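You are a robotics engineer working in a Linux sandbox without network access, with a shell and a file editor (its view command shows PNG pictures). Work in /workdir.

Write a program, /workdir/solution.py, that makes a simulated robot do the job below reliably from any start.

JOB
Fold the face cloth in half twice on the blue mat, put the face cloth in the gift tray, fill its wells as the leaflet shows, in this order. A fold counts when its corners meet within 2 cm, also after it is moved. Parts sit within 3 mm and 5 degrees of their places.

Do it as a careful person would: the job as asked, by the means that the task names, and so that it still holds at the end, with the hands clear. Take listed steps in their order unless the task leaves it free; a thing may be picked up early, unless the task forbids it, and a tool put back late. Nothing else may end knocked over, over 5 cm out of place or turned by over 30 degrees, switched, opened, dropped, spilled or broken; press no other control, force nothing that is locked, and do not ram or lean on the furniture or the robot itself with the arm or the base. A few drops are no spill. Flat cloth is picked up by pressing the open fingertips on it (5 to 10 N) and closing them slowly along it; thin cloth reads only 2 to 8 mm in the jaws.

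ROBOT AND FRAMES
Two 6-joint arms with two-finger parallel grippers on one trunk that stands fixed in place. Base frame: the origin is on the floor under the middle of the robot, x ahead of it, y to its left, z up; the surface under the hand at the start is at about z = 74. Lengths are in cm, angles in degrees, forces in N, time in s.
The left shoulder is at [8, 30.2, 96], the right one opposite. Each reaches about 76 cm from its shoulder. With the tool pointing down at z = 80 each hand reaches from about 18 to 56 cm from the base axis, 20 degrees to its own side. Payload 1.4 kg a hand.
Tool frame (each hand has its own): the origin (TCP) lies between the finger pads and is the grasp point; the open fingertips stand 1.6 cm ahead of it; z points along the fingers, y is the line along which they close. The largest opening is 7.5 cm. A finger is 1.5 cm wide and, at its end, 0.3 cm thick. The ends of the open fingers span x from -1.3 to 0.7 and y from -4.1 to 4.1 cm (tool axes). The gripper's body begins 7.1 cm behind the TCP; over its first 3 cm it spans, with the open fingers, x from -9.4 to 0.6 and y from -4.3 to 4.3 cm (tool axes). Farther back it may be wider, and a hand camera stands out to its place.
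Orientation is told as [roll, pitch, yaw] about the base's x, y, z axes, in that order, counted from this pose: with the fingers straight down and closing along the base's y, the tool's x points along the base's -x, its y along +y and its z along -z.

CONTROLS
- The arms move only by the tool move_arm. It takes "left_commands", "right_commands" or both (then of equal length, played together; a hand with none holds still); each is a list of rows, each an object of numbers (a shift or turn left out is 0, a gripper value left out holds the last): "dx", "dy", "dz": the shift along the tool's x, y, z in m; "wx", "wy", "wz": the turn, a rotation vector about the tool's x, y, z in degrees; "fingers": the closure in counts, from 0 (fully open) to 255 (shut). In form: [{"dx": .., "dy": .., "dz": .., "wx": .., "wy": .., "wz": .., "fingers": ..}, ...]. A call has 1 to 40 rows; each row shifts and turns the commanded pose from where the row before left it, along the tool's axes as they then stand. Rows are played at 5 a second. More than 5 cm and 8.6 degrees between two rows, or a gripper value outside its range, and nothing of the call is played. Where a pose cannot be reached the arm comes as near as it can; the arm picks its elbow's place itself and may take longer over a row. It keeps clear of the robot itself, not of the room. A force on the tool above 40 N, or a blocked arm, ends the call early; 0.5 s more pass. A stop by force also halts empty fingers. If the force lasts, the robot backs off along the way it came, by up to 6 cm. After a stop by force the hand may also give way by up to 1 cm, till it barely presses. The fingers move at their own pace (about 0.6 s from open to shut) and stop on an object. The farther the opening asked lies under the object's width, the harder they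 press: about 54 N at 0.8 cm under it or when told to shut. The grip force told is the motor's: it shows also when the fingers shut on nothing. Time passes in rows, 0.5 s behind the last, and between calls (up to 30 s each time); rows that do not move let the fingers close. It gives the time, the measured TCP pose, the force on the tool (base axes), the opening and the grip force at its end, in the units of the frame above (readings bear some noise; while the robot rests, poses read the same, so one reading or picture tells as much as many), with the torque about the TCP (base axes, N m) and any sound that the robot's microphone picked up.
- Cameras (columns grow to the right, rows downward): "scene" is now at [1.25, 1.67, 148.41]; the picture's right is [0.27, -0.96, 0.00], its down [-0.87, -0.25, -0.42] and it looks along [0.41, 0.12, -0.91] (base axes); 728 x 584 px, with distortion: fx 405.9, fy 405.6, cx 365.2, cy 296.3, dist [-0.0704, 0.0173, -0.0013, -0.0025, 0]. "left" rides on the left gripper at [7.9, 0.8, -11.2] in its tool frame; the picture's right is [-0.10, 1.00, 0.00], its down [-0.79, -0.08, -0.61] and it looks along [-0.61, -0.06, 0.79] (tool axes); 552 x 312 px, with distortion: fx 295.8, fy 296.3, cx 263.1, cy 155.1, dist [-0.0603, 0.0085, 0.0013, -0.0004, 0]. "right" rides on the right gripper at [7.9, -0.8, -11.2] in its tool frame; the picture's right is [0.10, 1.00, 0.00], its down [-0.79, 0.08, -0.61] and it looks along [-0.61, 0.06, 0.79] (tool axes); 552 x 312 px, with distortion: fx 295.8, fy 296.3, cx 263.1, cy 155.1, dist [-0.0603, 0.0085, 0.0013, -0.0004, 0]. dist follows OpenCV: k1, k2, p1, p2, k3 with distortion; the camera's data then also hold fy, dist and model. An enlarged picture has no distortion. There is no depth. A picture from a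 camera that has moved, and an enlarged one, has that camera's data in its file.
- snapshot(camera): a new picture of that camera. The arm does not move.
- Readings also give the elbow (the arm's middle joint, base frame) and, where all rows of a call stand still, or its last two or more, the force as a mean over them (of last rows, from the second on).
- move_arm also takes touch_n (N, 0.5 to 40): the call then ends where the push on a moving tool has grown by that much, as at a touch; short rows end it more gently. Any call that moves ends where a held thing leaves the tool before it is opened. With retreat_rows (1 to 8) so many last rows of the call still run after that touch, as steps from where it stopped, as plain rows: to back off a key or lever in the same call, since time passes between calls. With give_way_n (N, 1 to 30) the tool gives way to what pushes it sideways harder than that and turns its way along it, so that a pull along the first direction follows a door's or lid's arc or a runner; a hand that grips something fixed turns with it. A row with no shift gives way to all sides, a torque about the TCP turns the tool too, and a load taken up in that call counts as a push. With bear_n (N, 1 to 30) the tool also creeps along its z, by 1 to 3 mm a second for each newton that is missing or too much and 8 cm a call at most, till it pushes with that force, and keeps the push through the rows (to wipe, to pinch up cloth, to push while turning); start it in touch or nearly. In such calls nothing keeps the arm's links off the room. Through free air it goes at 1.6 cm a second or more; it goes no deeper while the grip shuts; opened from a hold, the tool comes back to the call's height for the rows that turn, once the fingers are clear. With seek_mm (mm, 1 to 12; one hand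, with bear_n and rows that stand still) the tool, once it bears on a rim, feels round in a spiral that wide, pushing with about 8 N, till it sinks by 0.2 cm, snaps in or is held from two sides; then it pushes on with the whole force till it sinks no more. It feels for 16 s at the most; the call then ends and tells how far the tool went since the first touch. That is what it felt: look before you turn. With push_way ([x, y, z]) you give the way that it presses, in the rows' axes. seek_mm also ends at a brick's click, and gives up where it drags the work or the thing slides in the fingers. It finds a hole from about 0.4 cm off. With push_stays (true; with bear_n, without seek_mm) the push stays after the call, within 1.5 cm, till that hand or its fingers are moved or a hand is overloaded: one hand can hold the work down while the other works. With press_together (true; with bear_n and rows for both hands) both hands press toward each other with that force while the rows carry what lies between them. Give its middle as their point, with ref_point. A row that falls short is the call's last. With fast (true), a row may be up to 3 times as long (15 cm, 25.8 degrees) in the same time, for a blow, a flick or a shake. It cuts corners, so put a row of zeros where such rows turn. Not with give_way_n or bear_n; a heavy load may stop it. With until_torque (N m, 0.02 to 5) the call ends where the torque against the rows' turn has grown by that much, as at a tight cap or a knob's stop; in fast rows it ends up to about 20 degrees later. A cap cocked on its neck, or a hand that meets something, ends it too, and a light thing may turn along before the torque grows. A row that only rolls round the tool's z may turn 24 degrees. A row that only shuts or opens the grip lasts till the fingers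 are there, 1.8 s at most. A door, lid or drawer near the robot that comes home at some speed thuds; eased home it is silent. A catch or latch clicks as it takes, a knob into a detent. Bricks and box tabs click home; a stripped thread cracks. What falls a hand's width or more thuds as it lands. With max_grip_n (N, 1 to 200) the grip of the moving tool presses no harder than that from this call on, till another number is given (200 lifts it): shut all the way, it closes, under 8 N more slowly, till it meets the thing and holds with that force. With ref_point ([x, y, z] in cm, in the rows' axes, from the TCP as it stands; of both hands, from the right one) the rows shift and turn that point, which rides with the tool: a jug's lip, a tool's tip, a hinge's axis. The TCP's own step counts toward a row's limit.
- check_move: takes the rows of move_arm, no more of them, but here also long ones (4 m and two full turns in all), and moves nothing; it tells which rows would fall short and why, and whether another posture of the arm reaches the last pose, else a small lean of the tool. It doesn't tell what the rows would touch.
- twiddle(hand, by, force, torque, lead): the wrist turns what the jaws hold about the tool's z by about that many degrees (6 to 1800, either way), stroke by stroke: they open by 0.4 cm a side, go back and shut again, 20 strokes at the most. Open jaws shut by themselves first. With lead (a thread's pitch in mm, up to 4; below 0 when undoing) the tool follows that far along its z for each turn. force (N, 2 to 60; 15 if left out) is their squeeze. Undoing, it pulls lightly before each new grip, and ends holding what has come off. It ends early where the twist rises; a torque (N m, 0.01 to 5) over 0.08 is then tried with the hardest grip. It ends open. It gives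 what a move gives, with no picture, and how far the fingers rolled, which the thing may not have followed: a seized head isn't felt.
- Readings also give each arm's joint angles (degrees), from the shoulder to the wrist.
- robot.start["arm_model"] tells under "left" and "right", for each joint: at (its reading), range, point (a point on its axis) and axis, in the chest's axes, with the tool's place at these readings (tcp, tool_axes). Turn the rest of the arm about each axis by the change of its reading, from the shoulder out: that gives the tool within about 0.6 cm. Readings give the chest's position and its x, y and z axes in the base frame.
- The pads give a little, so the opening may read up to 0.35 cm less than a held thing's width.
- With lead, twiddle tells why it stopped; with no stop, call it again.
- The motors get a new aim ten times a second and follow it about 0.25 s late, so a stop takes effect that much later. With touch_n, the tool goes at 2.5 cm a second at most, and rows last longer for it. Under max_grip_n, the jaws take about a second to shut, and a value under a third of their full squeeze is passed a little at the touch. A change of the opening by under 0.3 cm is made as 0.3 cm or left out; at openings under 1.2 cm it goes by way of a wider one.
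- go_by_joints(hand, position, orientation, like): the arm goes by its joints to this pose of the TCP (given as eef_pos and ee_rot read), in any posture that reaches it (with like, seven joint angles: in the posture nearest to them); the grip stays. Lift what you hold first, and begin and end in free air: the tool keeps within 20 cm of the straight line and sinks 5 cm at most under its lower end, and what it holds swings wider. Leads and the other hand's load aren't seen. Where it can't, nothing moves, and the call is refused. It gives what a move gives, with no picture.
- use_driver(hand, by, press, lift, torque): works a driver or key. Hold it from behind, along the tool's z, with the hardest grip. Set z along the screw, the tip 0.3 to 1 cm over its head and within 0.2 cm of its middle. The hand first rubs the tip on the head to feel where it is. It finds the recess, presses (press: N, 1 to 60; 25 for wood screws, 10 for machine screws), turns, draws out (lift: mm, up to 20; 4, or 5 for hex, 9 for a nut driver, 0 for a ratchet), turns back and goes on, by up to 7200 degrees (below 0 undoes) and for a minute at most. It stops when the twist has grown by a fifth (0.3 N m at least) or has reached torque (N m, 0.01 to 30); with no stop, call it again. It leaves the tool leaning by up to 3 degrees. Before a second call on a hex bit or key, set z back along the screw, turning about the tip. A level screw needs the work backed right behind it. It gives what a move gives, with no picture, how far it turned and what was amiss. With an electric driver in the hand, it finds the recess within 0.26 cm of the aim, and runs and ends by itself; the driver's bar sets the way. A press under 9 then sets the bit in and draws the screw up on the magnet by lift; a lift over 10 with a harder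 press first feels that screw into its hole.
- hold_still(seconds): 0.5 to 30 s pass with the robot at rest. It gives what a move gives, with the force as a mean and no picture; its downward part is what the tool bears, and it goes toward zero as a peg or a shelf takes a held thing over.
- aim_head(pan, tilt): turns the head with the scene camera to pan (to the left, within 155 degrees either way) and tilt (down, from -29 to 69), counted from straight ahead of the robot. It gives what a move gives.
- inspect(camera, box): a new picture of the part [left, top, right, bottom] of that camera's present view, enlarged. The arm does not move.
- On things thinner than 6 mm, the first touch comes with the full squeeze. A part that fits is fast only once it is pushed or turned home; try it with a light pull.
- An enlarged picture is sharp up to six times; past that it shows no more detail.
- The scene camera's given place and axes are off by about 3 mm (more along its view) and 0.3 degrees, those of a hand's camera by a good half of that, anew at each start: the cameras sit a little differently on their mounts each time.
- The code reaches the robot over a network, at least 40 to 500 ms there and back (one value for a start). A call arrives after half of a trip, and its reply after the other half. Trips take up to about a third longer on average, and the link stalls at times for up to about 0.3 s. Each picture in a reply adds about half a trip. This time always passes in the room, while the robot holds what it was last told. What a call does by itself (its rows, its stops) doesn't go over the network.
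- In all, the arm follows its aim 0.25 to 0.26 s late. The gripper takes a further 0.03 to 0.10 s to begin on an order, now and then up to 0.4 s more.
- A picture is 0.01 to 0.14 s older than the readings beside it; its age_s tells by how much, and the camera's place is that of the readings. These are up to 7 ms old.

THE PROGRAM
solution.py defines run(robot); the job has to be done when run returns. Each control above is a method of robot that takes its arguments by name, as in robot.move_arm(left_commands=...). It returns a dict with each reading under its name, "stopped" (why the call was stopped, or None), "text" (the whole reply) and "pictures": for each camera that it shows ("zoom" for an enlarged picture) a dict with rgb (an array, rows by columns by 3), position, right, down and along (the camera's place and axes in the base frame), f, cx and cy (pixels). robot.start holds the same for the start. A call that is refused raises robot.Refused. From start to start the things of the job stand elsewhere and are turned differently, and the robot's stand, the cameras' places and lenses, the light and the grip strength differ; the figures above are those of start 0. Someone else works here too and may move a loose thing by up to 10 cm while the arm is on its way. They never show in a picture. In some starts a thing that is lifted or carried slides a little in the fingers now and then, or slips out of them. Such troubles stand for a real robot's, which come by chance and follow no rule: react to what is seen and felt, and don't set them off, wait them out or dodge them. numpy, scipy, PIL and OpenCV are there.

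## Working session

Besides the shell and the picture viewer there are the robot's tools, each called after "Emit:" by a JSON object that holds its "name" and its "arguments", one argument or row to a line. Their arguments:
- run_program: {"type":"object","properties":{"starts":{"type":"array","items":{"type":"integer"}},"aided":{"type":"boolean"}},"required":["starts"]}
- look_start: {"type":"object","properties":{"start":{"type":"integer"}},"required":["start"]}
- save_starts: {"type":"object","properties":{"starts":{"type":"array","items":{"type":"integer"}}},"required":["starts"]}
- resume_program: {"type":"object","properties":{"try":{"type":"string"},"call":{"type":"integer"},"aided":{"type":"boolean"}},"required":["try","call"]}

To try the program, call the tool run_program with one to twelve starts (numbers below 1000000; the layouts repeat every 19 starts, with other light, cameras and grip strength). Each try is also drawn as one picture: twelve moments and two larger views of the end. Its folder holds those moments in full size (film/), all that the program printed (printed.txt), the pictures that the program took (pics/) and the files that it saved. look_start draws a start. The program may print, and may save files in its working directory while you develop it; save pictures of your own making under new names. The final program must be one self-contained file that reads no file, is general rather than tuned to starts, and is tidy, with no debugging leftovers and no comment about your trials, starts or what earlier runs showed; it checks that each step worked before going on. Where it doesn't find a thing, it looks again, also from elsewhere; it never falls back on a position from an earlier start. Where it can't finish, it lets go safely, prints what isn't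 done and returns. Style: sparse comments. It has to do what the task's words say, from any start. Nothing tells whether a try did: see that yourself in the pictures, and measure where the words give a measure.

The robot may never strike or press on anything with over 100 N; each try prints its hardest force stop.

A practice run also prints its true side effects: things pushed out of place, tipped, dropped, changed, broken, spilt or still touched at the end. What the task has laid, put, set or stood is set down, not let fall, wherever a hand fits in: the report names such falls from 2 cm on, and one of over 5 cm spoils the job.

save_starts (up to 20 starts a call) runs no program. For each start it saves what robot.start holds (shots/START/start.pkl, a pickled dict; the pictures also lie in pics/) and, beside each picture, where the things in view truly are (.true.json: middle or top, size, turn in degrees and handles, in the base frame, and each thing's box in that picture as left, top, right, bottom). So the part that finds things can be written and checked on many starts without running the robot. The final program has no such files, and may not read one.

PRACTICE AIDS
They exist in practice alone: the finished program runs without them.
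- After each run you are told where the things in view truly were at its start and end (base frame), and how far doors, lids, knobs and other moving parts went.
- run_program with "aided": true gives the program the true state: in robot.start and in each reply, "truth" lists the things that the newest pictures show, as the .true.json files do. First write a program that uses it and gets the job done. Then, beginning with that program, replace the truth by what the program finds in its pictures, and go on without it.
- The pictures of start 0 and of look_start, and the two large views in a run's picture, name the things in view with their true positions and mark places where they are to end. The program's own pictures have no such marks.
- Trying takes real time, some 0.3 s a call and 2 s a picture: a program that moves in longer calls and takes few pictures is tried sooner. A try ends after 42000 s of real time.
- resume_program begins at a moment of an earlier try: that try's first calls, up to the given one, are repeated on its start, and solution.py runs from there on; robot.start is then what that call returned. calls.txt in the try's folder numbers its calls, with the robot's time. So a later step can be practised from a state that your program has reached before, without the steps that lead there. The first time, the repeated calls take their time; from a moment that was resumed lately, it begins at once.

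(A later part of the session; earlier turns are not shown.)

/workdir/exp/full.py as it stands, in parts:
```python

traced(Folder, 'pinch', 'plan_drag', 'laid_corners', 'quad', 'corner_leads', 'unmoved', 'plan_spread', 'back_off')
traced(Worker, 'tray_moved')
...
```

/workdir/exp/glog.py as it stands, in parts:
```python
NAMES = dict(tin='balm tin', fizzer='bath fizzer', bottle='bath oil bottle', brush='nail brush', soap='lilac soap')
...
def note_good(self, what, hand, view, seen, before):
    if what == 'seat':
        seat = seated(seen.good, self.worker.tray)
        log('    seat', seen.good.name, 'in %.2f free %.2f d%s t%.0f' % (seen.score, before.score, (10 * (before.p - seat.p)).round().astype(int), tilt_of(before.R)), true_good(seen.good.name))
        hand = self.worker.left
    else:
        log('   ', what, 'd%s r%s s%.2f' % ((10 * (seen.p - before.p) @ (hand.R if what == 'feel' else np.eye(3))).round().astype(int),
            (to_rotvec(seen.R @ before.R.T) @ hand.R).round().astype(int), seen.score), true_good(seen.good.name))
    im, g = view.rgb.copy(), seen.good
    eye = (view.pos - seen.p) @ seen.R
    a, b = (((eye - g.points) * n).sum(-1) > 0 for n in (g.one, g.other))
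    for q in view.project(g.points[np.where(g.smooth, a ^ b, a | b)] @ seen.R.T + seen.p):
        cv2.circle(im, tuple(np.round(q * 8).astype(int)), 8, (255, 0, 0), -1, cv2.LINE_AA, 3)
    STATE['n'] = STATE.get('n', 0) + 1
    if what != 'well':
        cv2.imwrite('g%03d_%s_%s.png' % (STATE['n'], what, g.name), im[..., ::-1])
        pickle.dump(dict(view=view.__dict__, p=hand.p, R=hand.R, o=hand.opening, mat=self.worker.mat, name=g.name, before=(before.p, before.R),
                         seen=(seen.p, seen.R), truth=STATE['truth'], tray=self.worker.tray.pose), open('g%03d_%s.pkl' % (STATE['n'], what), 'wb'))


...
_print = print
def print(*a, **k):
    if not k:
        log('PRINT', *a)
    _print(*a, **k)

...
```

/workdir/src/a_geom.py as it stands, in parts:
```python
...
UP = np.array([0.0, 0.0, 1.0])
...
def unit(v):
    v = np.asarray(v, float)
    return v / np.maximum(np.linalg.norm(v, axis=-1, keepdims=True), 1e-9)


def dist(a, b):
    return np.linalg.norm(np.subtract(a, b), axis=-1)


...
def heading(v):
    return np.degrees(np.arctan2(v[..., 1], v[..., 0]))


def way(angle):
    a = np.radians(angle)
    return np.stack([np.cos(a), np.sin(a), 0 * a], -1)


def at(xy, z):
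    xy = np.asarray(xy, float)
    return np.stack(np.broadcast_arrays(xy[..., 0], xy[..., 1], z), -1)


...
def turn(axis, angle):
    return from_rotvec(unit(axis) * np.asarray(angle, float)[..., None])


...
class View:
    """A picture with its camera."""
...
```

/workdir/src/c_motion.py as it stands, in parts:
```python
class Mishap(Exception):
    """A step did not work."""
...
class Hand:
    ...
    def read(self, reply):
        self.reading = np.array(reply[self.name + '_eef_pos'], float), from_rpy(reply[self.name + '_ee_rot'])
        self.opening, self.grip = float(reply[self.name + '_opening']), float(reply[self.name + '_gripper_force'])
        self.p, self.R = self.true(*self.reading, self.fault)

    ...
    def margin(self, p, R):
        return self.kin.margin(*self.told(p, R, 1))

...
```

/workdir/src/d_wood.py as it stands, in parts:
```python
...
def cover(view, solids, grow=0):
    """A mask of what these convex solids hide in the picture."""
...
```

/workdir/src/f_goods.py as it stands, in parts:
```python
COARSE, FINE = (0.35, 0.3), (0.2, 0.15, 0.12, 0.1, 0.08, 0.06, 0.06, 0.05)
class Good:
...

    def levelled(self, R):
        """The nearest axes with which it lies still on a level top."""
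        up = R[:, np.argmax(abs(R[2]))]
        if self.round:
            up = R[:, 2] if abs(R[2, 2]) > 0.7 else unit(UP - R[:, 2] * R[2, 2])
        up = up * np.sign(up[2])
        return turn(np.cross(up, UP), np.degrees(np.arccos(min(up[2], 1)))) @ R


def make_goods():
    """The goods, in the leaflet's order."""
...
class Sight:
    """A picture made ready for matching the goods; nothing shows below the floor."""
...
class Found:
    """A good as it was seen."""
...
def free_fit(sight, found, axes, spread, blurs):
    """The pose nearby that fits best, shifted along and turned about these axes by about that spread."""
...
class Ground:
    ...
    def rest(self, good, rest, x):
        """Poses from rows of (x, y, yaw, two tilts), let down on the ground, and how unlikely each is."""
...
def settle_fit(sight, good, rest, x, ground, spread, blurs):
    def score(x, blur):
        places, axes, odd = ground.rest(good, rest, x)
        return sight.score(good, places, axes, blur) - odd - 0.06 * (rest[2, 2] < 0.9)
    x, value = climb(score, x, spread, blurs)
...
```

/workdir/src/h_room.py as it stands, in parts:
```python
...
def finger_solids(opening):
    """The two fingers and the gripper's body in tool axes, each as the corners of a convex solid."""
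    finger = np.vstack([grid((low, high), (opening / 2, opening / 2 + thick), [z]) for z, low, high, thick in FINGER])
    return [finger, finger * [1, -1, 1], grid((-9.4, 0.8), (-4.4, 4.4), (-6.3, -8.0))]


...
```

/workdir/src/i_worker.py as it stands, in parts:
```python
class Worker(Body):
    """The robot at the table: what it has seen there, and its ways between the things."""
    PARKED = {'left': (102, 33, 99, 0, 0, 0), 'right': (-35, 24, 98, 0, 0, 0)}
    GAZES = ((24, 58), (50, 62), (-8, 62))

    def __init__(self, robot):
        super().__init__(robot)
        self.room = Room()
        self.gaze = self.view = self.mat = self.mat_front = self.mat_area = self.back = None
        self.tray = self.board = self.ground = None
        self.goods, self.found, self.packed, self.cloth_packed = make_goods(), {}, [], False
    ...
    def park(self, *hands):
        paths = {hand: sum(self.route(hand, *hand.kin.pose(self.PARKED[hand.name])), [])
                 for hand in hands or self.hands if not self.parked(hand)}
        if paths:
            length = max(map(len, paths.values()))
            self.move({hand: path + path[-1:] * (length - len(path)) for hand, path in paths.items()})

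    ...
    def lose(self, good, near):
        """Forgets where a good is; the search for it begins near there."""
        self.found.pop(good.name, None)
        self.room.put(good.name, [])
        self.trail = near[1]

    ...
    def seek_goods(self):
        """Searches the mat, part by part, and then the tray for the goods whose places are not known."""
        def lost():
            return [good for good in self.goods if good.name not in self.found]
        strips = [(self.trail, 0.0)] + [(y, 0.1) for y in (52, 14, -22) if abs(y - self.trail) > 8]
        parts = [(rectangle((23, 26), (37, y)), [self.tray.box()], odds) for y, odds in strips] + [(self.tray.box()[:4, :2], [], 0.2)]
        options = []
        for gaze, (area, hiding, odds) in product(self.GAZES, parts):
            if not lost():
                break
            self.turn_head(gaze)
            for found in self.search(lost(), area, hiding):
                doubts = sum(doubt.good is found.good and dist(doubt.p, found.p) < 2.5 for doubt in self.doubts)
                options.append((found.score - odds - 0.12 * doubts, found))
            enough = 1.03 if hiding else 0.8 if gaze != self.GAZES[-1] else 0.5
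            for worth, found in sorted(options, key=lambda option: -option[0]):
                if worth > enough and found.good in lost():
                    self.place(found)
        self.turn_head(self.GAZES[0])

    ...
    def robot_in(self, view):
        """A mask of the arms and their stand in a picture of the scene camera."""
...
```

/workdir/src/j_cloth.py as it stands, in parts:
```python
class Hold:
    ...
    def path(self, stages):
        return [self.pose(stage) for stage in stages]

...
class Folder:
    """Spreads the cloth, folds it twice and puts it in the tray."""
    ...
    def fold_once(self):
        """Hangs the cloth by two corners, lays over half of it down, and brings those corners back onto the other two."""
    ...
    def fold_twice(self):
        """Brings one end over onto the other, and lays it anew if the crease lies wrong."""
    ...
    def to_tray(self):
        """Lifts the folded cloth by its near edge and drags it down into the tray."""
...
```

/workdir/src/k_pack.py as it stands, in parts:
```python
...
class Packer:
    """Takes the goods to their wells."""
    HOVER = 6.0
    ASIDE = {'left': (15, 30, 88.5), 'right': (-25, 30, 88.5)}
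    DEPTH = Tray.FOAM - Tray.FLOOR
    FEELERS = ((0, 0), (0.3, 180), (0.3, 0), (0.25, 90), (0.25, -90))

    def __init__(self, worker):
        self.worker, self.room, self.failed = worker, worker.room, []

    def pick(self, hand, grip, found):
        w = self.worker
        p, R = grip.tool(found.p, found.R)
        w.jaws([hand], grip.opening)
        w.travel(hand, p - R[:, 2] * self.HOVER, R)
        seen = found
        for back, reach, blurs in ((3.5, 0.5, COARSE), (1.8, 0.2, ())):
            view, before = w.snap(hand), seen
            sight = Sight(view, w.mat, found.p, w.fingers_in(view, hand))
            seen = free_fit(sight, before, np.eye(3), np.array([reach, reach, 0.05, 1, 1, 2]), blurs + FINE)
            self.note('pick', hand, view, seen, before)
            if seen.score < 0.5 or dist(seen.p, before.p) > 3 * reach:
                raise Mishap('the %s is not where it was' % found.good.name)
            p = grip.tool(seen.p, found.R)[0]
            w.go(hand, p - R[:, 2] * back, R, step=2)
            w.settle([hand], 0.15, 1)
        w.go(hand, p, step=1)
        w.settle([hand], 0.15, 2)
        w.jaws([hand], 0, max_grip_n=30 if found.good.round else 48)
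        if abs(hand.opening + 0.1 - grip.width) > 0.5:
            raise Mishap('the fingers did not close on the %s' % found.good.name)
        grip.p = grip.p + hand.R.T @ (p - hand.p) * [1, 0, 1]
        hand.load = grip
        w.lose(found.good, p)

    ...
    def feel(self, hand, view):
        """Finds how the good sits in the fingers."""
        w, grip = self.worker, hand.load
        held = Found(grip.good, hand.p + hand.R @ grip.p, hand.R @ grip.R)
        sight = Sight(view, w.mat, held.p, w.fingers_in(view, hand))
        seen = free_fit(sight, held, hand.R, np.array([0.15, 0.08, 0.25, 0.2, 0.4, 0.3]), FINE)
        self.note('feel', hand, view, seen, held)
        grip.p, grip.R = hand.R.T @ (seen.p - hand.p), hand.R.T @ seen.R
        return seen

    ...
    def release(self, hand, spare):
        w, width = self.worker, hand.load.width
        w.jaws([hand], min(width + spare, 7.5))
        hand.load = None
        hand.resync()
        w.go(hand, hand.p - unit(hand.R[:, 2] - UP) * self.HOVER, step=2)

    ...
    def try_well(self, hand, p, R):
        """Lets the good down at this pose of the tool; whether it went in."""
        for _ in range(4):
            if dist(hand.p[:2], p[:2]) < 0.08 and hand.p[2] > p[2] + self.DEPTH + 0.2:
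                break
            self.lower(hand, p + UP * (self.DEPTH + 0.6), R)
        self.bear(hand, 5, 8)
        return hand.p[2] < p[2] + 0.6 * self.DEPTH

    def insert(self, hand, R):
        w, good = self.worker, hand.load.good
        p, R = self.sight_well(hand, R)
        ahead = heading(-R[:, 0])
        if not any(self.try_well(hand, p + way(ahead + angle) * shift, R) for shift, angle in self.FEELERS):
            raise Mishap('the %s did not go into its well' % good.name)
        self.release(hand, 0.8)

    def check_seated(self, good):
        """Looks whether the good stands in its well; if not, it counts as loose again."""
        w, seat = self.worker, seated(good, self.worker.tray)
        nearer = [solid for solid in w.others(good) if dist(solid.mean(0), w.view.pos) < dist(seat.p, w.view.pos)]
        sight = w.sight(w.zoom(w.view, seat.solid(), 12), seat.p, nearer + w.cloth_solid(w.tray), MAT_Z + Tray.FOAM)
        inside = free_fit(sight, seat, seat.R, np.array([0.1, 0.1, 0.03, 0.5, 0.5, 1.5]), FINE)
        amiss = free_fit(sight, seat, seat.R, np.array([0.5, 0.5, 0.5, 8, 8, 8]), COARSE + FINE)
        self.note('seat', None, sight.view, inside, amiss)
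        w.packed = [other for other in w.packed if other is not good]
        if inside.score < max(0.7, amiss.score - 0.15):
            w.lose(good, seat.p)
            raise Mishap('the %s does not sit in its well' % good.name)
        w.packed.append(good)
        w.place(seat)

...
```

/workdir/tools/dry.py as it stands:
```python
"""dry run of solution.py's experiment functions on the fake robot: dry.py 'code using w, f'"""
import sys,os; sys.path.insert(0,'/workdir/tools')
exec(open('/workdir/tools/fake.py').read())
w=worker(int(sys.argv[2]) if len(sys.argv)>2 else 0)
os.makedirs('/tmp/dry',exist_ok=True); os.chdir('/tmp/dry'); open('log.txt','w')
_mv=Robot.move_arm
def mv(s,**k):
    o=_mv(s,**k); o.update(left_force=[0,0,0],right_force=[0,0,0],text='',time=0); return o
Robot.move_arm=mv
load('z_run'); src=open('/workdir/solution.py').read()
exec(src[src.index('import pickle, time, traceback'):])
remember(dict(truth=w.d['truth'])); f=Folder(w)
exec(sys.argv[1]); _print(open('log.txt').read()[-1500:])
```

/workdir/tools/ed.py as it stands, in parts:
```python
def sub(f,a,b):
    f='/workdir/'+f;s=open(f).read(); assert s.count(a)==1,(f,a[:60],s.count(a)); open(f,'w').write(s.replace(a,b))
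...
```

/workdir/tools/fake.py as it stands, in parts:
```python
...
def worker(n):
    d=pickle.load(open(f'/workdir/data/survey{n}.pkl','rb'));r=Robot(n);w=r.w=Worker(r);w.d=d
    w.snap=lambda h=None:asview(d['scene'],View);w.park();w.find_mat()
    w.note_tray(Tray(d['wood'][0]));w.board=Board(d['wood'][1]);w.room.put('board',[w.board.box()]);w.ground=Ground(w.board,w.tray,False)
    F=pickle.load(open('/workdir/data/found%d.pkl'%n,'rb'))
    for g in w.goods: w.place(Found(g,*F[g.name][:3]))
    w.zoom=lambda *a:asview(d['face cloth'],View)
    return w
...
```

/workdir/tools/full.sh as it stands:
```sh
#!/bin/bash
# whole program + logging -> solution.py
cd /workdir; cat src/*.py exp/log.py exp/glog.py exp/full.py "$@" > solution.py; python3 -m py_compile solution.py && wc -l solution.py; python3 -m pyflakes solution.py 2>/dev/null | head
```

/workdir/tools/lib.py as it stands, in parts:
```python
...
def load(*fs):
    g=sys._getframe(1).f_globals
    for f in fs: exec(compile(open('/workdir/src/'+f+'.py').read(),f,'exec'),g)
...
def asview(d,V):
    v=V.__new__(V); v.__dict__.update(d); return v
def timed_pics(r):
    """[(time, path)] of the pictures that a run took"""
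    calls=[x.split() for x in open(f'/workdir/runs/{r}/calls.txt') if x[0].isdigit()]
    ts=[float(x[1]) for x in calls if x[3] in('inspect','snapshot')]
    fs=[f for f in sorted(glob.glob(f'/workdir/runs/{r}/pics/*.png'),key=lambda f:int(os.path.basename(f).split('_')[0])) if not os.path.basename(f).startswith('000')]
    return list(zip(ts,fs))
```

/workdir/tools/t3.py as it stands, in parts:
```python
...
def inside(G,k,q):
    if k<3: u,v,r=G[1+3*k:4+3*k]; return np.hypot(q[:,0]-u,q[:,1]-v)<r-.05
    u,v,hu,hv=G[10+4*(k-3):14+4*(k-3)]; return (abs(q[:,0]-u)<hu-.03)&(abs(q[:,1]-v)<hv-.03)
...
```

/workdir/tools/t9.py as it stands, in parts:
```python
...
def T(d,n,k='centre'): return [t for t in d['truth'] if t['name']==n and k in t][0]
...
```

View /tmp/v.png

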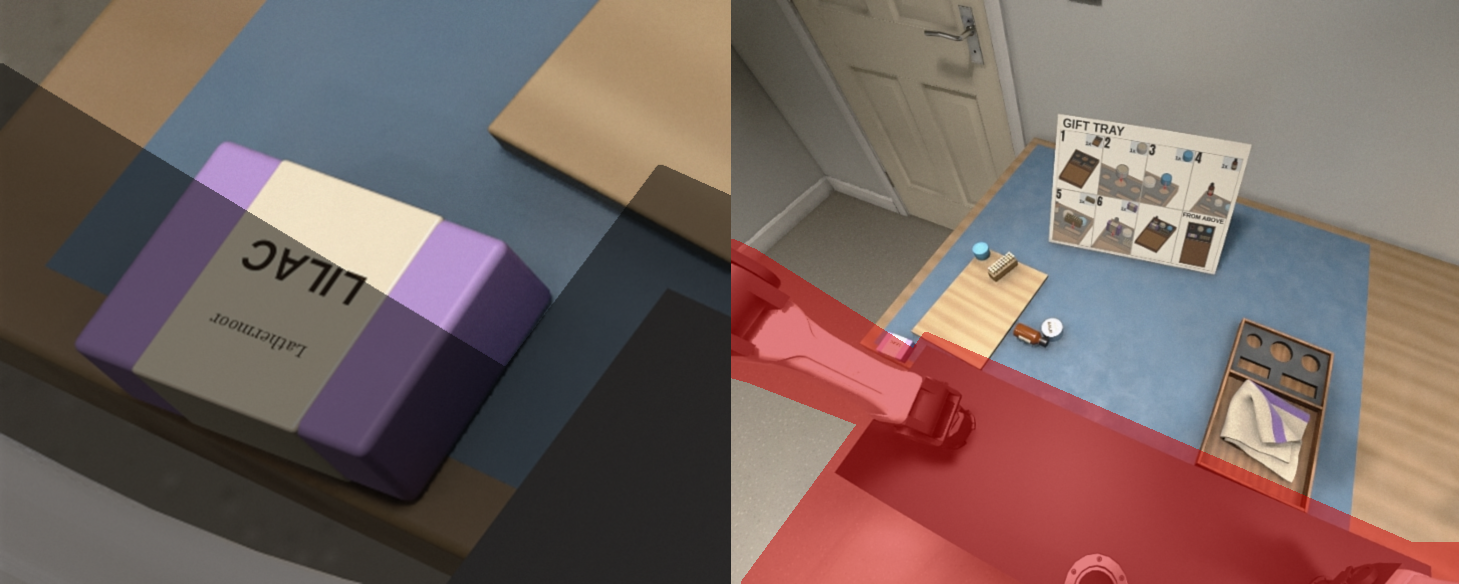

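```bash
cd /workdir && cat > /tmp/v.py <<'EOF'
import sys; sys.path.insert(0,'tools')
exec(open('/workdir/tools/fake.py').read())
w=worker(13)
s=View(pic([p for t,p in timed_pics('029_start89') if 'scene' in p and t<612][-1]))
out=[]
for a in (112,120):
    w.PARKED=dict(w.PARKED,left=(a,33,99,0,0,0));w.park();print(w.left.p,w.left.margin(w.left.p,w.left.R))
    m2=w.robot_in(s);im2=s.rgb.copy();im2[m2>0]=im2[m2>0]//2+np.array([100,0,0],np.uint8);out.append(im2)
cv2.imwrite('/tmp/v.png',np.hstack(out)[...,::-1])
for n in range(19):
    d=pickle.load(open(f'/workdir/data/survey{n}.pkl','rb'))
    print(n,[(t['name'][:6],np.round(t['centre'][:2]).astype(int).tolist()) for t in d['truth'] if 'centre' in t and t['name'] in NAMES.values() and t['centre'][0]<23])
EOF
python3 /tmp/v.py
```

```text
[-6.4 60.6 99. ] 5.5301930452592245
[-10.5  58.6  99. ] 5.530193045259239
0 []
1 [('bath f', [22, 63])]
2 []
3 []
4 []
5 [('bath f', [20, 69])]
6 []
7 []
8 [('bath f', [20, 56])]
9 [('bath f', [18, 61])]
10 []
11 [('bath f', [22, 58])]
12 []
13 [('lilac ', [16, 56])]
14 []
15 []
16 [('bath f', [19, 52])]
17 []
18 [('bath f', [18, 55])]
```

View /tmp/v.png

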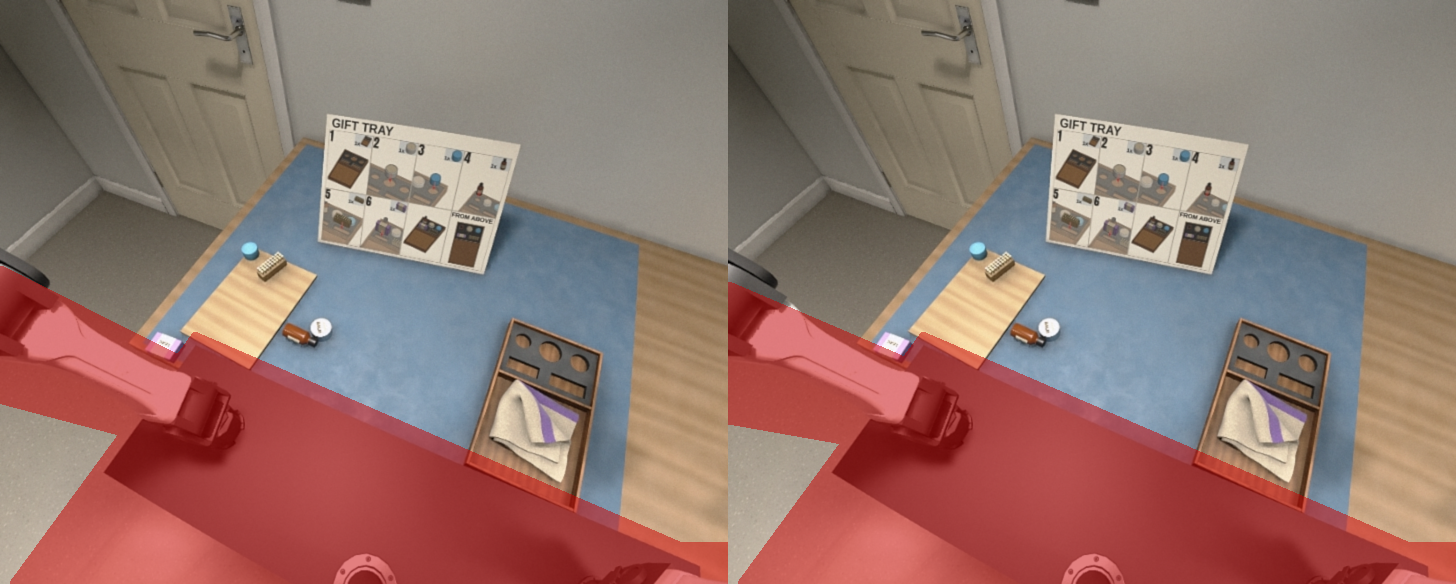

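```bash
cd /workdir && cat tools/ed.py && cat > /tmp/e.py <<'EOF'
import sys; sys.path.insert(0,'tools')
from ed import *
sub('src/i_worker.py',"'left': (102, 33, 99, 0, 0, 0)","'left': (116, 33, 99, 0, 0, 0)")
sub('src/i_worker.py',"self.GAZES[-1] else 0.5","self.GAZES[-1] else 0.62")
sub('src/f_goods.py',"- odd - 0.06 * (rest[2, 2] < 0.9)","- odd - good.odds(rest)")
sub('src/f_goods.py','''    def levelled(self, R):''','''    def odds(self, rest):
        """What counts against its lying this way up; the brush's bare back looks like much else."""
        return 0.06 * (rest[2, 2] < 0.9) + 0.15 * (rest[2, 2] < -0.9 and not self.round)

    def levelled(self, R):''')
sub('src/k_pack.py',"if seen.score < 0.5 or","if seen.score < 0.62 or")
sub('src/k_pack.py',"FEELERS = ((0, 0), (0.3, 180), (0.3, 0), (0.25, 90), (0.25, -90))","FEELERS = ((0.08, 0), (0.35, 0), (0.22, 180), (0.25, 75), (0.25, -75))")
sub('src/k_pack.py','''        seen = free_fit(sight, held, hand.R, np.array([0.15, 0.08, 0.25, 0.2, 0.4, 0.3]), FINE)
''','''        ray, across = unit(held.p - view.pos), hand.R[:, 1]
        seen = free_fit(sight, held, np.c_[np.cross(across, ray), across, ray], np.array([0.2, 0.08, 0.4, 0.2, 0.4, 0.3]), FINE)
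''')
sub('src/k_pack.py','''pose of the tool; whether it went in."""''','''pose of the tool; gives how far above that it comes to rest."""''')
sub('src/k_pack.py',"return hand.p[2] < p[2] + 0.6 * self.DEPTH","return hand.p[2] - p[2]")
sub('src/k_pack.py','''        ahead = heading(-R[:, 0])
        if not any(self.try_well(hand, p + way(ahead + angle) * shift, R) for shift, angle in self.FEELERS):
            raise Mishap('the %s did not go into its well' % good.name)
        self.release(hand, 0.8)
''','''        places, heights = [p + way(heading(-R[:, 0]) + angle) * shift for shift, angle in self.FEELERS], []
        for place in places:
            heights.append(self.try_well(hand, place, R))
            if heights[-1] < 0.35:
                break
        else:
            if min(heights) > 0.7 or self.try_well(hand, places[np.argmin(heights)], R) > 0.7:
                raise Mishap('the %s did not go into its well' % good.name)
        self.release(hand, 0.8)
''')
sub('src/k_pack.py','''        if inside.score < max(0.7, amiss.score - 0.15):
            w.lose(good, seat.p)
''','''        if inside.score < max(0.7, amiss.score - 0.15) or dist(inside.p, seat.p) > 0.36:
            w.place(amiss) if amiss.score > 0.9 else w.lose(good, seat.p)
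''')
EOF
python3 /tmp/e.py && cat > tools/t66.py <<'EOF'
"""held-good fit variants against the truth"""
import sys; sys.path.insert(0,'tools')
exec(open('/workdir/tools/fake.py').read())
G={g.name:g for g in make_goods()};out={}
for r in sys.argv[1:]:
    last=None
    for f in sorted(glob.glob(r+'/g*_feel.pkl')+glob.glob(r+'/g*_pick.pkl')):
        if 'pick' in f: last=None;continue
        d=pickle.load(open(f,'rb'));t=d['truth'][NAMES[d['name']]];tr=d['truth']['gift tray'];c=np.array(t['centre'])+at(d['tray'][:2]-np.array(tr['centre'][:2]),0)
        v=asview(d['view'],View);p,R=d['p'],d['R'];S=Sight(v,d['mat'],d['before'][0],cover(v,[s@R.T+p for s in finger_solids(d['o'])],4))
        A=turn(UP,heading(-R[:,0]));ray=unit(d['before'][0]-v.pos);B=np.c_[np.cross(R[:,1],ray),R[:,1],ray]
        V=dict(old=(R,[.15,.08,.25,.2,.4,.3]),ray=(B,[.2,.08,.4,.2,.4,.3]),rot=(B,[.2,.08,.4,.2,1.5,.3]))
        if last is None: last={k:(R.T@(d['before'][0]-p),R.T@d['before'][1]) for k in V}
        for k,(ax,sp) in V.items():
            b=Found(G[d['name']],p+R@last[k][0],R@last[k][1]);s=free_fit(S,b,ax,np.array(sp),FINE)
            last[k]=R.T@(s.p-p),R.T@s.R;e=10*(s.p-c)@A;out.setdefault((d['name'],k),[]).append(e)
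for k,e in sorted(out.items()): e=np.array(e);print(k,len(e),'median',np.median(e,0),'mad',1.48*np.median(abs(e-np.median(e,0)),0),'sd',e.std(0))
EOF
timeout 560 python3 tools/t66.py data/r029_*
```

```text
def sub(f,a,b):
    f='/workdir/'+f;s=open(f).read(); assert s.count(a)==1,(f,a[:60],s.count(a)); open(f,'w').write(s.replace(a,b))
def between(f,a,b,new):
    """replace from a up to (not including) b; b None = end"""
    f='/workdir/'+f;s=open(f).read(); assert s.count(a)==1,(f,a,s.count(a)); i=s.index(a);j=s.index(b,i+1) if b else len(s); open(f,'w').write(s[:i]+new+s[j:])
('bottle', 'old') 13 median [ 1.7  0.8 -1. ] mad [0.4 0.8 1.3] sd [0.6 1.1 1.1]
('bottle', 'ray') 13 median [ 1.7  0.7 -0.9] mad [0.2 0.8 1.2] sd [0.5 1.1 1.2]
('bottle', 'rot') 13 median [ 1.9  0.6 -1.2] mad [0.4 0.9 1.2] sd [0.6 1.2 1.3]
('brush', 'old') 17 median [1.2 0.7 0.2] mad [0.9 0.7 3.2] sd [1.6 0.8 3. ]
('brush', 'ray') 17 median [1.2 0.6 0.3] mad [1.  0.6 3.5] sd [1.6 0.8 3. ]
('brush', 'rot') 17 median [ 1.7  0.5 -1.2] mad [0.9 0.7 2.9] sd [1.6 0.8 2.7]
('fizzer', 'old') 15 median [ 1.8  0.3 -0.8] mad [1.2 1.1 1.4] sd [2.6 1.3 0.9]
('fizzer', 'ray') 15 median [ 1.8  0.3 -0.6] mad [1.5 1.2 1.2] sd [2.6 1.3 0.9]
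('fizzer', 'rot') 15 median [ 1.9  0.3 -0.8] mad [1.1 1.1 1.3] sd [2.6 1.3 1. ]
('soap', 'old') 11 median [ 0.6  0.1 -0.2] mad [2.2 0.2 0.5] sd [2.3 0.4 2.7]
('soap', 'ray') 11 median [0.7 0.  0. ] mad [2.3 0.2 0.9] sd [2.9 0.4 3.6]
('soap', 'rot') 11 median [-0.1  0.1  0.2] mad [2.5 0.3 1.8] sd [2.  0.4 3. ]
('tin', 'old') 14 median [ 2.6  0.  -2.9] mad [1.6 1.4 1.5] sd [1.6 1.3 1.9]
('tin', 'ray') 14 median [ 2.6  0.2 -2.9] mad [1.7 1.3 1.8] sd [1.5 1.3 1.9]
('tin', 'rot') 14 median [ 2.7  0.1 -2.9] mad [1.6 1.3 2. ] sd [1.6 1.3 2.4]
```

```bash
cd /workdir && cat > /tmp/e.py <<'EOF'
import sys; sys.path.insert(0,'tools')
from ed import *
sub('src/k_pack.py','''            w.place(amiss) if amiss.score > 0.9 else w.lose(good, seat.p)
''','''            w.lose(good, seat.p)
            if amiss.score > 0.9:
                w.place(amiss)
''')
sub('exp/full.py',"'corner_leads', 'unmoved'","'corner_leads', 'shortfall', 'unmoved'")
sub('exp/glog.py',"'in %.2f free %.2f d%s t%.0f' % (seen.score, before.score,","'in %.2f (%.1f) free %.2f d%s t%.0f' % (seen.score, 10 * dist(seen.p, seat.p), before.score,")
EOF
python3 /tmp/e.py && tools/full.sh && cat > /tmp/dry1.py <<'EOF'
Worker.tray_moved=lambda s,h=():False
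Folder.unmoved=lambda s:True
w.snap=lambda h=None:asview(w.d['scene'],View)
Folder.laid_corners=lambda s,o,a:np.array([o+way(a+90*k)[:2]*15 for k in (-1,1)])
it=iter([np.array([1.,2.]),np.array([0.,0.]),np.array([1.,1.])])
Folder.corner_leads=lambda s,c:next(it)
f.fold_once();_print('fold1',w.robot.calls,w.robot.rows,f.side,f.ahead,f.laid)
o=way(f.ahead)[:2]
Folder.quad=lambda s,n,l:np.array([f.laid[0],f.laid[0]+15*o,f.laid[1]+15*o,f.laid[1]])
it2=iter([np.array([.5,.5]),np.array([.6,.5])]*9)
_es=Folder.edge_seen
def es(s,*a):
    _es(s,*a);return next(it2)
Folder.edge_seen=es
f.fold_twice();_print('fold2',w.robot.calls,w.robot.rows)
m=f.laid.mean(0);a,b=(f.laid[0],m) if f.side>0 else (m,f.laid[1])
Folder.quad=lambda s,n,l:np.array([a,a+15*o,b+15*o,b])
Folder.check_in_tray=lambda s:None
f.to_tray();_print('tray',w.robot.calls,w.robot.rows)
EOF
python3 tools/dry.py "$(cat /tmp/dry1.py)" 0 2>&1 | cut -c1-220 | tail -30
```

```text
2444 solution.py
fold1 27 258 1 0.0 [[34.5  7.8]
 [34.5 37.8]]
Traceback (most recent call last):
  File "/workdir/tools/dry.py", line 13, in <module>
    exec(sys.argv[1]); _print(open('log.txt').read()[-1500:])
    ~~~~^^^^^^^^^^^^^
  File "<string>", line 15, in <module>
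  File "<string>", line 164, in wrapper
  File "j_cloth", line 363, in fold_twice
  File "j_cloth", line 150, in grasp
  File "<string>", line 60, in wrapper
  File "j_cloth", line 138, in pinch
Mishap: the left fingers did not catch the cloth
```

```bash
cd /workdir && sed -i '1i Folder.END.least=Folder.STACK.least=0' /tmp/dry1.py && cp /tmp/dry1.py tools/dry1.txt && python3 tools/dry.py "$(cat /tmp/dry1.py)" 0 2>&1 | cut -c1-160 | head -12
```

```text
fold1 27 258 1 0.0 [[34.5  7.8]
 [34.5 37.8]]
fold2 44 407
tray 59 561
4 < shortfall 1.7600000000000002
   0/  14    1r  l[39.4  7.8 78.5] e[0 0 0] Fz0 o0.40 
   0/  14    1r  l[39.4  7.8 78.5] e[0 0 0] Fz0 o4.30 
   0/  14    12r  l[39.4  0.9 84.1] e[0 0 0] Fz0 o4.30 
   0/  14    31r  l[-8.5 59.7 99. ] e[0 0 0] Fz0 o4.30 
   0/  14 == fold_twice [[46.9,34.5,74.4],[40.1,27.3,74.3],[44.8,13.0,74.3],[54.4,34.1,74.4]] o0.34 t79.8 1 1-0(-6.8 -7.2) 3-0(7.5 -0.4) max 9.9
   0/  14    1r  l[-8.5 59.7 99. ] e[0 0 0] Fz0 o7.50 
   0/  14    36r  l[37.1 12.5 80.2] e[0 0 0] Fz0 o7.50 
```

Emit:
{"name": "run_program", "arguments": {
  "starts": [133,135,140,143,146,147],
  "aided": true
}}

```text
start 133: the program ran to its end; ended at 624 s after 342 calls; force stops 0; side effects: none; picture: runs/031_start133/film.png
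truly, at the start (base frame, cm): face cloth middle [45.6, 27.1, 76.1], its own corners [[46.9, 34.5, 74.4], [40.1, 27.3, 74.3], [44.8, 13.0, 74.3], [54.4, 34.1, 74.4]], 34% lying open; blue mat top [57.2, 22.0, 74.0], turned 90.0 degrees; gift tray top [37.0, -9.7, 74.5], turned 95.0 degrees; gift tray middle [43.5, -9.1, 75.4], turned -85.0 degrees; bath oil bottle middle [40.7, 49.9, 78.7], turned -36.0 degrees; balm tin middle [43.1, 42.6, 75.4], turned 86.0 degrees; bath fizzer middle [44.4, 63.6, 76.5], turned 33.0 degrees; lilac soap middle [51.5, 64.0, 77.2], turned -8.0 degrees; nail brush middle [48.8, 44.1, 76.2], turned -83.0 degrees; goods board middle [40.9, 57.4, 74.4], turned -93.0 degrees
truly, at the end (base frame, cm): face cloth middle [38.5, -9.3, 75.8], its own corners [[31.1, -14.5, 76.3], [31.7, -15.3, 74.8], [32.0, -15.0, 75.3], [32.5, -17.2, 75.5]], 28% lying open; blue mat top [57.2, 22.0, 74.0], turned 90.0 degrees; gift tray top [37.0, -9.7, 74.5], turned 95.0 degrees; gift tray middle [43.5, -9.1, 75.4], turned -85.0 degrees; bath oil bottle middle [55.8, -1.9, 78.3], turned -61.0 degrees; balm tin middle [56.0, -7.9, 75.9], turned 12.0 degrees; bath fizzer middle [56.6, -14.3, 76.1], turned 57.0 degrees; lilac soap middle [49.8, -3.9, 76.8], turned -85.0 degrees; nail brush middle [50.5, -13.1, 76.2], turned -85.0 degrees; teal t-shirt middle [42.2, -79.0, 76.2], its own corners (two of the hem, then the upper outer ends) [[37.1, -81.3, 74.3], [42.6, -78.4, 74.2], [45.4, -85.2, 74.1], [37.8, -67.5, 74.1]], the middle of its top edge [46.7, -75.5, 74.2], 22% lying open
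The cloth is folded and in the tray, and the wells are filled.

start 135: the program ran to its end; ended at 614 s after 319 calls; force stops 0; side effects: none; picture: runs/031_start135/film.png
truly, at the start (base frame, cm): face cloth middle [37.6, 26.1, 76.2], its own corners [[39.1, 33.0, 74.3], [32.2, 25.8, 74.3], [38.3, 12.5, 74.8], [45.4, 33.9, 74.4]], 33% lying open; blue mat top [52.2, 32.0, 74.0], turned 90.0 degrees; gift tray top [26.8, 0.9, 74.5], turned 96.0 degrees; gift tray middle [33.3, 1.6, 75.4], turned -84.0 degrees; bath oil bottle middle [38.3, 64.3, 78.7], turned 126.0 degrees; balm tin middle [34.3, 51.0, 75.4], turned 40.0 degrees; bath fizzer middle [30.9, 69.9, 76.5], turned 87.0 degrees; lilac soap middle [42.8, 74.5, 77.2], turned -133.0 degrees; nail brush middle [28.9, 59.2, 76.6], turned 22.0 degrees; goods board middle [33.5, 64.6, 74.4], turned -85.0 degrees
truly, at the end (base frame, cm): face cloth middle [26.5, 1.4, 75.7], its own corners [[32.5, 7.7, 76.5], [32.4, 7.9, 74.8], [32.1, 8.7, 75.3], [32.5, 8.3, 75.9]], 26% lying open; blue mat top [52.2, 32.0, 74.0], turned 90.0 degrees; gift tray top [26.8, 0.9, 74.5], turned 96.0 degrees; gift tray middle [33.3, 1.6, 75.4], turned -84.0 degrees; bath oil bottle middle [45.2, 9.3, 78.3], turned 126.0 degrees; balm tin middle [45.7, 3.1, 75.9], turned -37.0 degrees; bath fizzer middle [46.6, -3.0, 76.1], turned 42.0 degrees; lilac soap middle [39.4, 7.2, 76.8], turned 96.0 degrees; nail brush middle [40.4, -2.2, 76.2], turned -84.0 degrees; teal t-shirt middle [37.2, -69.0, 76.2], its own corners (two of the hem, then the upper outer ends) [[32.1, -71.3, 74.3], [37.6, -68.4, 74.2], [40.4, -75.2, 74.1], [32.8, -57.5, 74.1]], the middle of its top edge [41.7, -65.5, 74.2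], 22% lying open
The cloth is folded and in the tray, and the wells are filled.

start 140: the program ran to its end; ended at 581 s after 353 calls; force stops 0; side effects: none; picture: runs/031_start140/film.png
truly, at the start (base frame, cm): face cloth middle [35.1, 10.2, 76.2], its own corners [[35.1, 17.6, 74.3], [30.1, 9.0, 74.3], [39.6, -3.3, 74.3], [41.7, 18.8, 74.4]], 33% lying open; blue mat top [52.2, 17.0, 74.0], turned 90.0 degrees; gift tray top [29.7, -16.2, 74.5], turned 91.0 degrees; gift tray middle [36.2, -16.1, 75.4], turned -89.0 degrees; bath oil bottle middle [37.0, 46.6, 78.7], turned 50.0 degrees; balm tin middle [39.7, 32.8, 75.4], turned -127.0 degrees; bath fizzer middle [46.6, 59.9, 76.1], turned 124.0 degrees; lilac soap middle [38.8, 58.1, 77.2], turned -35.0 degrees; nail brush middle [29.2, 39.3, 76.4], turned 116.0 degrees; goods board middle [35.3, 49.9, 74.4], turned -94.0 degrees
truly, at the end (base frame, cm): face cloth middle [30.7, -16.3, 75.8], its own corners [[23.8, -21.4, 76.2], [24.0, -22.1, 74.8], [24.7, -22.7, 75.2], [24.6, -24.0, 75.9]], 26% lying open; blue mat top [52.2, 17.0, 74.0], turned 90.0 degrees; gift tray top [29.8, -16.2, 74.5], turned 91.0 degrees; gift tray middle [36.3, -16.2, 75.4], turned -89.0 degrees; bath oil bottle middle [48.9, -9.7, 78.3], turned 5.0 degrees; balm tin middle [49.1, -15.9, 75.9], turned -165.0 degrees; bath fizzer middle [49.0, -22.2, 76.1], turned 79.0 degrees; lilac soap middle [42.9, -11.4, 76.8], turned -89.0 degrees; nail brush middle [42.8, -20.6, 76.2], turned 91.0 degrees
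Trying again, as stopped in row 8 (left hand): the held thing left the tool; the commanded pose is now the measured one.
The cloth is folded and in the tray, and the wells are filled.

start 143: the program ran to its end; ended at 1053 s after 647 calls; force stops 0; side effects: none; picture: runs/031_start143/film.png
truly, at the start (base frame, cm): face cloth middle [41.5, 27.1, 76.3], its own corners [[46.2, 32.0, 74.3], [37.2, 29.1, 74.3], [36.1, 14.2, 74.3], [51.7, 30.0, 74.4]], 31% lying open; blue mat top [62.2, 27.0, 74.0], turned 90.0 degrees; gift tray top [40.9, -1.0, 74.5], turned 73.0 degrees; gift tray middle [47.1, -3.0, 75.4], turned -107.0 degrees; bath oil bottle middle [43.0, 58.2, 78.7], turned -131.0 degrees; balm tin middle [35.7, 51.4, 76.3], turned -60.0 degrees; bath fizzer middle [42.0, 64.5, 76.5], turned 114.0 degrees; lilac soap middle [49.3, 65.7, 77.2], turned 178.0 degrees; nail brush middle [44.5, 48.3, 76.4], turned 105.0 degrees; goods board middle [43.5, 59.6, 74.4], turned -91.0 degrees
truly, at the end (base frame, cm): face cloth middle [42.2, -0.8, 75.7], its own corners [[35.1, -5.0, 76.9], [33.7, -4.9, 74.8], [33.7, -5.1, 75.4], [34.9, -6.4, 76.6]], 27% lying open; blue mat top [62.2, 27.0, 74.0], turned 90.0 degrees; gift tray top [41.1, -0.9, 74.5], turned 73.0 degrees; gift tray middle [47.3, -2.8, 75.4], turned -107.0 degrees; bath oil bottle middle [61.4, -0.7, 78.3], turned -162.0 degrees; balm tin middle [59.7, -6.4, 75.9], turned -91.0 degrees; bath fizzer middle [57.7, -12.4, 76.1], turned 52.0 degrees; lilac soap middle [49.3, 65.7, 77.2], turned 178.0 degrees; nail brush middle [31.4, 21.5, 75.7], turned 104.0 degrees; teal t-shirt middle [47.2, -74.0, 76.2], its own corners (two of the hem, then the upper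 outer ends) [[42.1, -76.3, 74.3], [47.6, -73.4, 74.2], [50.4, -80.2, 74.1], [42.8, -62.5, 74.1]], the middle of its top edge [51.7, -70.5, 74.2], 22% lying open
Trying again, as the brush did not go into its well.
Trying again, as the brush did not go into its well.
Trying again, as the brush did not go into its well.
Trying again, as the brush did not go into its well.
Trying again, as the brush did not go into its well.
Trying again, as the brush did not go into its well.
Stopped, as the brush did not go into its well. Not done: brush into its well, soap into its well.

start 146: the program ran to its end; ended at 868 s after 453 calls; force stops 0; side effects: none; picture: runs/031_start146/film.png
truly, at the start (base frame, cm): face cloth middle [38.1, 2.6, 76.1], its own corners [[40.6, 9.7, 74.6], [32.6, 3.9, 74.3], [35.4, -9.6, 77.2], [47.4, 8.7, 74.4]], 33% lying open; blue mat top [52.2, 12.0, 74.0], turned 90.0 degrees; gift tray top [28.7, -19.6, 74.5], turned 88.0 degrees; gift tray middle [35.2, -19.8, 75.4], turned -92.0 degrees; bath oil bottle middle [29.7, 30.3, 75.6], turned -2.0 degrees; balm tin middle [32.9, 27.0, 75.4], turned -143.0 degrees; bath fizzer middle [44.6, 52.6, 76.5], turned 172.0 degrees; nail brush middle [42.6, 45.2, 76.6], turned 162.0 degrees; goods board middle [33.0, 45.3, 74.4], turned -94.0 degrees
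truly, at the end (base frame, cm): face cloth middle [29.4, -19.7, 75.9], its own corners [[23.2, -25.3, 77.0], [24.6, -26.1, 74.8], [22.9, -26.0, 75.2], [23.2, -26.6, 76.0]], 25% lying open; blue mat top [52.2, 12.0, 74.0], turned 90.0 degrees; gift tray top [28.7, -19.6, 74.5], turned 88.0 degrees; gift tray middle [35.2, -19.8, 75.4], turned -92.0 degrees; bath oil bottle middle [48.2, -13.9, 78.3], turned -47.0 degrees; balm tin middle [48.0, -19.8, 75.9], turned -144.0 degrees; bath fizzer middle [47.8, -26.2, 76.1], turned -140.0 degrees; lilac soap middle [42.0, -15.1, 76.8], turned -92.0 degrees; nail brush middle [41.7, -24.7, 76.2], turned -91.0 degrees
Trying again, as stopped in row 5 (right hand): the held thing left the tool; the commanded pose is now the measured one.
The cloth is folded and in the tray, and the wells are filled.

start 147: the program ran to its end; ended at 942 s after 556 calls; force stops 0; side effects: none; picture: runs/031_start147/film.png
truly, at the start (base frame, cm): face cloth middle [40.7, 14.9, 76.1], its own corners [[43.8, 22.1, 74.5], [35.3, 16.6, 74.3], [37.4, 1.2, 74.3], [50.3, 19.6, 74.4]], 34% lying open; blue mat top [52.2, 17.0, 74.0], turned 90.0 degrees; gift tray top [29.1, -18.8, 74.5], turned 90.0 degrees; gift tray middle [35.6, -18.7, 75.4], turned -90.0 degrees; bath oil bottle middle [36.1, 50.4, 78.7], turned -37.0 degrees; balm tin middle [38.4, 34.9, 75.9], turned 85.0 degrees; bath fizzer middle [31.2, 57.5, 76.5], turned -31.0 degrees; lilac soap middle [43.5, 58.6, 75.2], turned -30.0 degrees; nail brush middle [25.9, 37.6, 76.3], turned 70.0 degrees; goods board middle [34.7, 47.5, 74.4], turned -106.0 degrees
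truly, at the end (base frame, cm): face cloth middle [29.8, -18.6, 75.7], its own corners [[23.5, -24.1, 76.9], [22.8, -24.6, 74.8], [23.1, -25.1, 75.3], [23.1, -25.7, 76.1]], 26% lying open; blue mat top [52.2, 17.0, 74.0], turned 90.0 degrees; gift tray top [29.1, -18.6, 74.5], turned 91.0 degrees; gift tray middle [35.6, -18.5, 75.4], turned -89.0 degrees; bath oil bottle middle [48.3, -12.2, 78.3], turned -74.0 degrees; balm tin middle [48.3, -18.3, 75.9], turned 8.0 degrees; bath fizzer middle [48.4, -24.4, 76.1], turned -1.0 degrees; lilac soap middle [42.3, -13.5, 76.8], turned -89.0 degrees; nail brush middle [42.4, -23.0, 76.2], turned 90.0 degrees
Trying again, as stopped in row 8 (left hand): the held thing left the tool; the commanded pose is now the measured one.
Trying again, as the bottle is not where it was.
Trying again, as the bottle is not where it was.
Trying again, as stopped in row 1 (right hand): the held thing left the tool; the commanded pose is now the measured one.
The cloth is folded and in the tray, and the wells are filled.
```

```bash
cd /workdir && cat tools/keep.sh && tools/keep.sh 031 >/dev/null 2>&1; for r in 133 135 140 143 146 147; do echo "#### $r"; grep "== fold\|== to_tray\|== end\|< corner_leads\|< shortfall\|PRINT Trying" runs/031_start$r/log.txt | sed 's#/ *[0-9]* # #' | sed 's/\[\[.*\]\] o/o/' | cut -c1-190 | grep -v "brush did not"; done
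```

```text
#!/bin/bash
# keep.sh RUN: copy logs and pkls
cd /workdir; for d in runs/$1_start*; do n=${d##*start}; mkdir -p data/r$1_$n; cp $d/log.txt $d/*.pkl data/r$1_$n/ 2>/dev/null; done
#### 133
 147 < corner_leads [ 2.1 -0.8]
 154 < corner_leads [ 1.2 -0.5]
 167 == fold_once o0.51 t76.0 1 2-1(0.9 0.3) 3-0(0.0 -0.2) max 0.9
 197 < shortfall 0.8699361830743636
 204 < shortfall 1.001757240598532
 211 < shortfall -0.33549579511534056
 224 == fold_twice o0.28 t78.1 1 1-0(-0.8 -0.4) 2-1(0.5 0.3) 3-0(0.7 -2.4) 3-2(1.0 -2.3) max 2.5
 272 == to_tray o0.28 t78.1 1 1-0(0.5 -0.8) 2-1(0.3 0.3) 3-0(1.2 -2.8) 3-2(0.3 -2.2) max 3.0
 617 == end tin [-2 -1] fizzer [-1 -2] bottle [ 2 -1] brush [0 0] soap [ 1 -2] o0.28 t78.1 1-0(0.6 -0.8) 2-1(0.3 0.3) 3-0(1.4 -2.7) 3-2(0.5 -2.2) max 3.0
#### 135
 222 < corner_leads [ 1.7 -0.2]
 228 < corner_leads [ 1.  -0.2]
 242 == fold_once o0.52 t75.8 1 2-1(0.6 -0.8) 3-0(-0.4 -0.8) max 1.0
 276 < shortfall -0.2925918424149007
 288 == fold_twice o0.26 t77.1 1 1-0(-0.6 -0.2) 2-1(0.3 -0.8) 3-0(-0.4 -0.7) 3-2(-0.1 0.3) max 1.0
 348 == to_tray o0.26 t77.6 1 1-0(0.1 -0.2) 2-1(0.2 -0.8) 3-0(-0.1 -0.6) 3-2(-0.4 0.4) max 1.1
 605 == end tin [-2  0] fizzer [0 1] bottle [-1  2] brush [1 1] soap [1 1] o0.26 t77.6 1-0(-0.1 0.2) 2-1(-0.3 0.8) 3-0(0.0 0.6) 3-2(0.4 -0.4) max 1.1
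#### 140
 135 < corner_leads [ 1.2 -0.1]
 146 == fold_once o0.51 t75.8 1 2-1(0.9 -0.6) 3-0(-0.2 -0.5) max 1.1
 173 < shortfall 0.6269458731926065
 181 < shortfall 0.7864550965464931
 187 < shortfall 0.14030115712357302
 200 == fold_twice o0.27 t78.2 1 1-0(-0.4 -0.4) 2-1(0.7 -0.6) 3-0(0.4 -2.3) 3-2(0.2 -1.3) max 2.4
 242 == to_tray o0.26 t78.1 1 1-0(0.1 -0.7) 2-1(0.7 -0.6) 3-0(0.8 -2.5) 3-2(-0.0 -1.2) max 2.6
 264 PRINT Trying again, as stopped in row 8 (left hand): the held thing left the tool; the commanded pose is now the measured one.
 574 == end tin [ 1 -1] fizzer [-1 -1] bottle [0 1] brush [-2  1] soap [ 1 -1] o0.26 t78.1 1-0(0.2 -0.7) 2-1(0.7 -0.6) 3-0(0.8 -2.6) 3-2(-0.1 -1.3) max 2.7
#### 143
 126 < corner_leads [ 2.2 -0.3]
 132 < corner_leads [ 1.1 -0.4]
 145 == fold_once o0.52 t75.7 1 2-1(1.3 -0.8) 3-0(-0.4 -0.5) max 1.5
 170 < shortfall -0.04566770699518133
 181 == fold_twice o0.27 t77.4 1 1-0(-2.7 0.4) 2-1(1.1 -0.8) 3-0(-0.1 -1.3) 3-2(1.4 -0.9) max 3.0
 232 == to_tray o0.27 t78.0 1 1-0(-1.4 -0.3) 2-1(0.2 -0.2) 3-0(0.3 -1.4) 3-2(1.5 -0.9) max 2.0
1052 == end tin [2 0] fizzer [0 0] bottle [ 1 -1] brush [31.4 21.5 75.7] t0 y104.0 soap [49.3 65.7 77.2] t0 y178.0 o0.27 t78.0 1-0(-1.4 0.1) 2-1(0.0 -0.2) 3-0(-0.2 -1.4) 3-2(1.2 -1.3) max 1.
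#### 146
 193 < corner_leads [ 2.3 -0.7]
 200 < corner_leads [ 1.2 -0.3]
 213 == fold_once o0.51 t75.7 1 2-1(0.6 0.0) 3-0(-0.4 -0.2) max 0.6
 248 < shortfall 0.08786412575586283
 263 == fold_twice o0.26 t77.1 1 1-0(-1.4 -0.8) 2-1(0.3 0.0) 3-0(-0.2 -1.5) 3-2(0.8 -0.8) max 1.6
 317 == to_tray o0.25 t77.8 1 1-0(1.3 -0.9) 2-1(-1.6 0.2) 3-0(-0.1 -1.3) 3-2(0.2 -0.6) max 1.6
 477 PRINT Trying again, as stopped in row 5 (right hand): the held thing left the tool; the commanded pose is now the measured one.
 859 == end tin [1 2] fizzer [1 2] bottle [1 1] brush [ 1 -1] soap [0 1] o0.25 t77.8 1-0(1.4 -0.8) 2-1(-1.7 0.1) 3-0(0.0 -1.3) 3-2(0.3 -0.6) max 1.7
#### 147
 139 < corner_leads [ 1.4 -0.7]
 145 < corner_leads [ 1.1 -0.3]
 157 == fold_once o0.50 t75.8 1 2-1(1.0 -0.8) 3-0(-0.4 -0.5) max 1.3
 182 < shortfall 0.2673785521927724
 196 == fold_twice o0.26 t77.5 1 1-0(-1.5 -0.1) 2-1(0.8 -0.9) 3-0(-0.2 -1.5) 3-2(0.5 -0.5) max 1.9
 239 == to_tray o0.26 t77.5 1 1-0(-0.7 -0.5) 2-1(0.4 -0.5) 3-0(-0.3 -1.5) 3-2(-0.0 -0.5) max 1.5
 412 PRINT Trying again, as stopped in row 8 (left hand): the held thing left the tool; the commanded pose is now the measured one.
 488 PRINT Trying again, as the bottle is not where it was.
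 538 PRINT Trying again, as the bottle is not where it was.
 716 PRINT Trying again, as stopped in row 1 (right hand): the held thing left the tool; the commanded pose is now the measured one.
 936 == end tin [ 0 -2] fizzer [0 0] bottle [ 1 -1] brush [1 0] soap [2 1] o0.26 t77.5 1-0(-0.7 -0.5) 2-1(0.3 -0.5) 3-0(-0.4 -1.6) 3-2(0.0 -0.6) max 1.6
```

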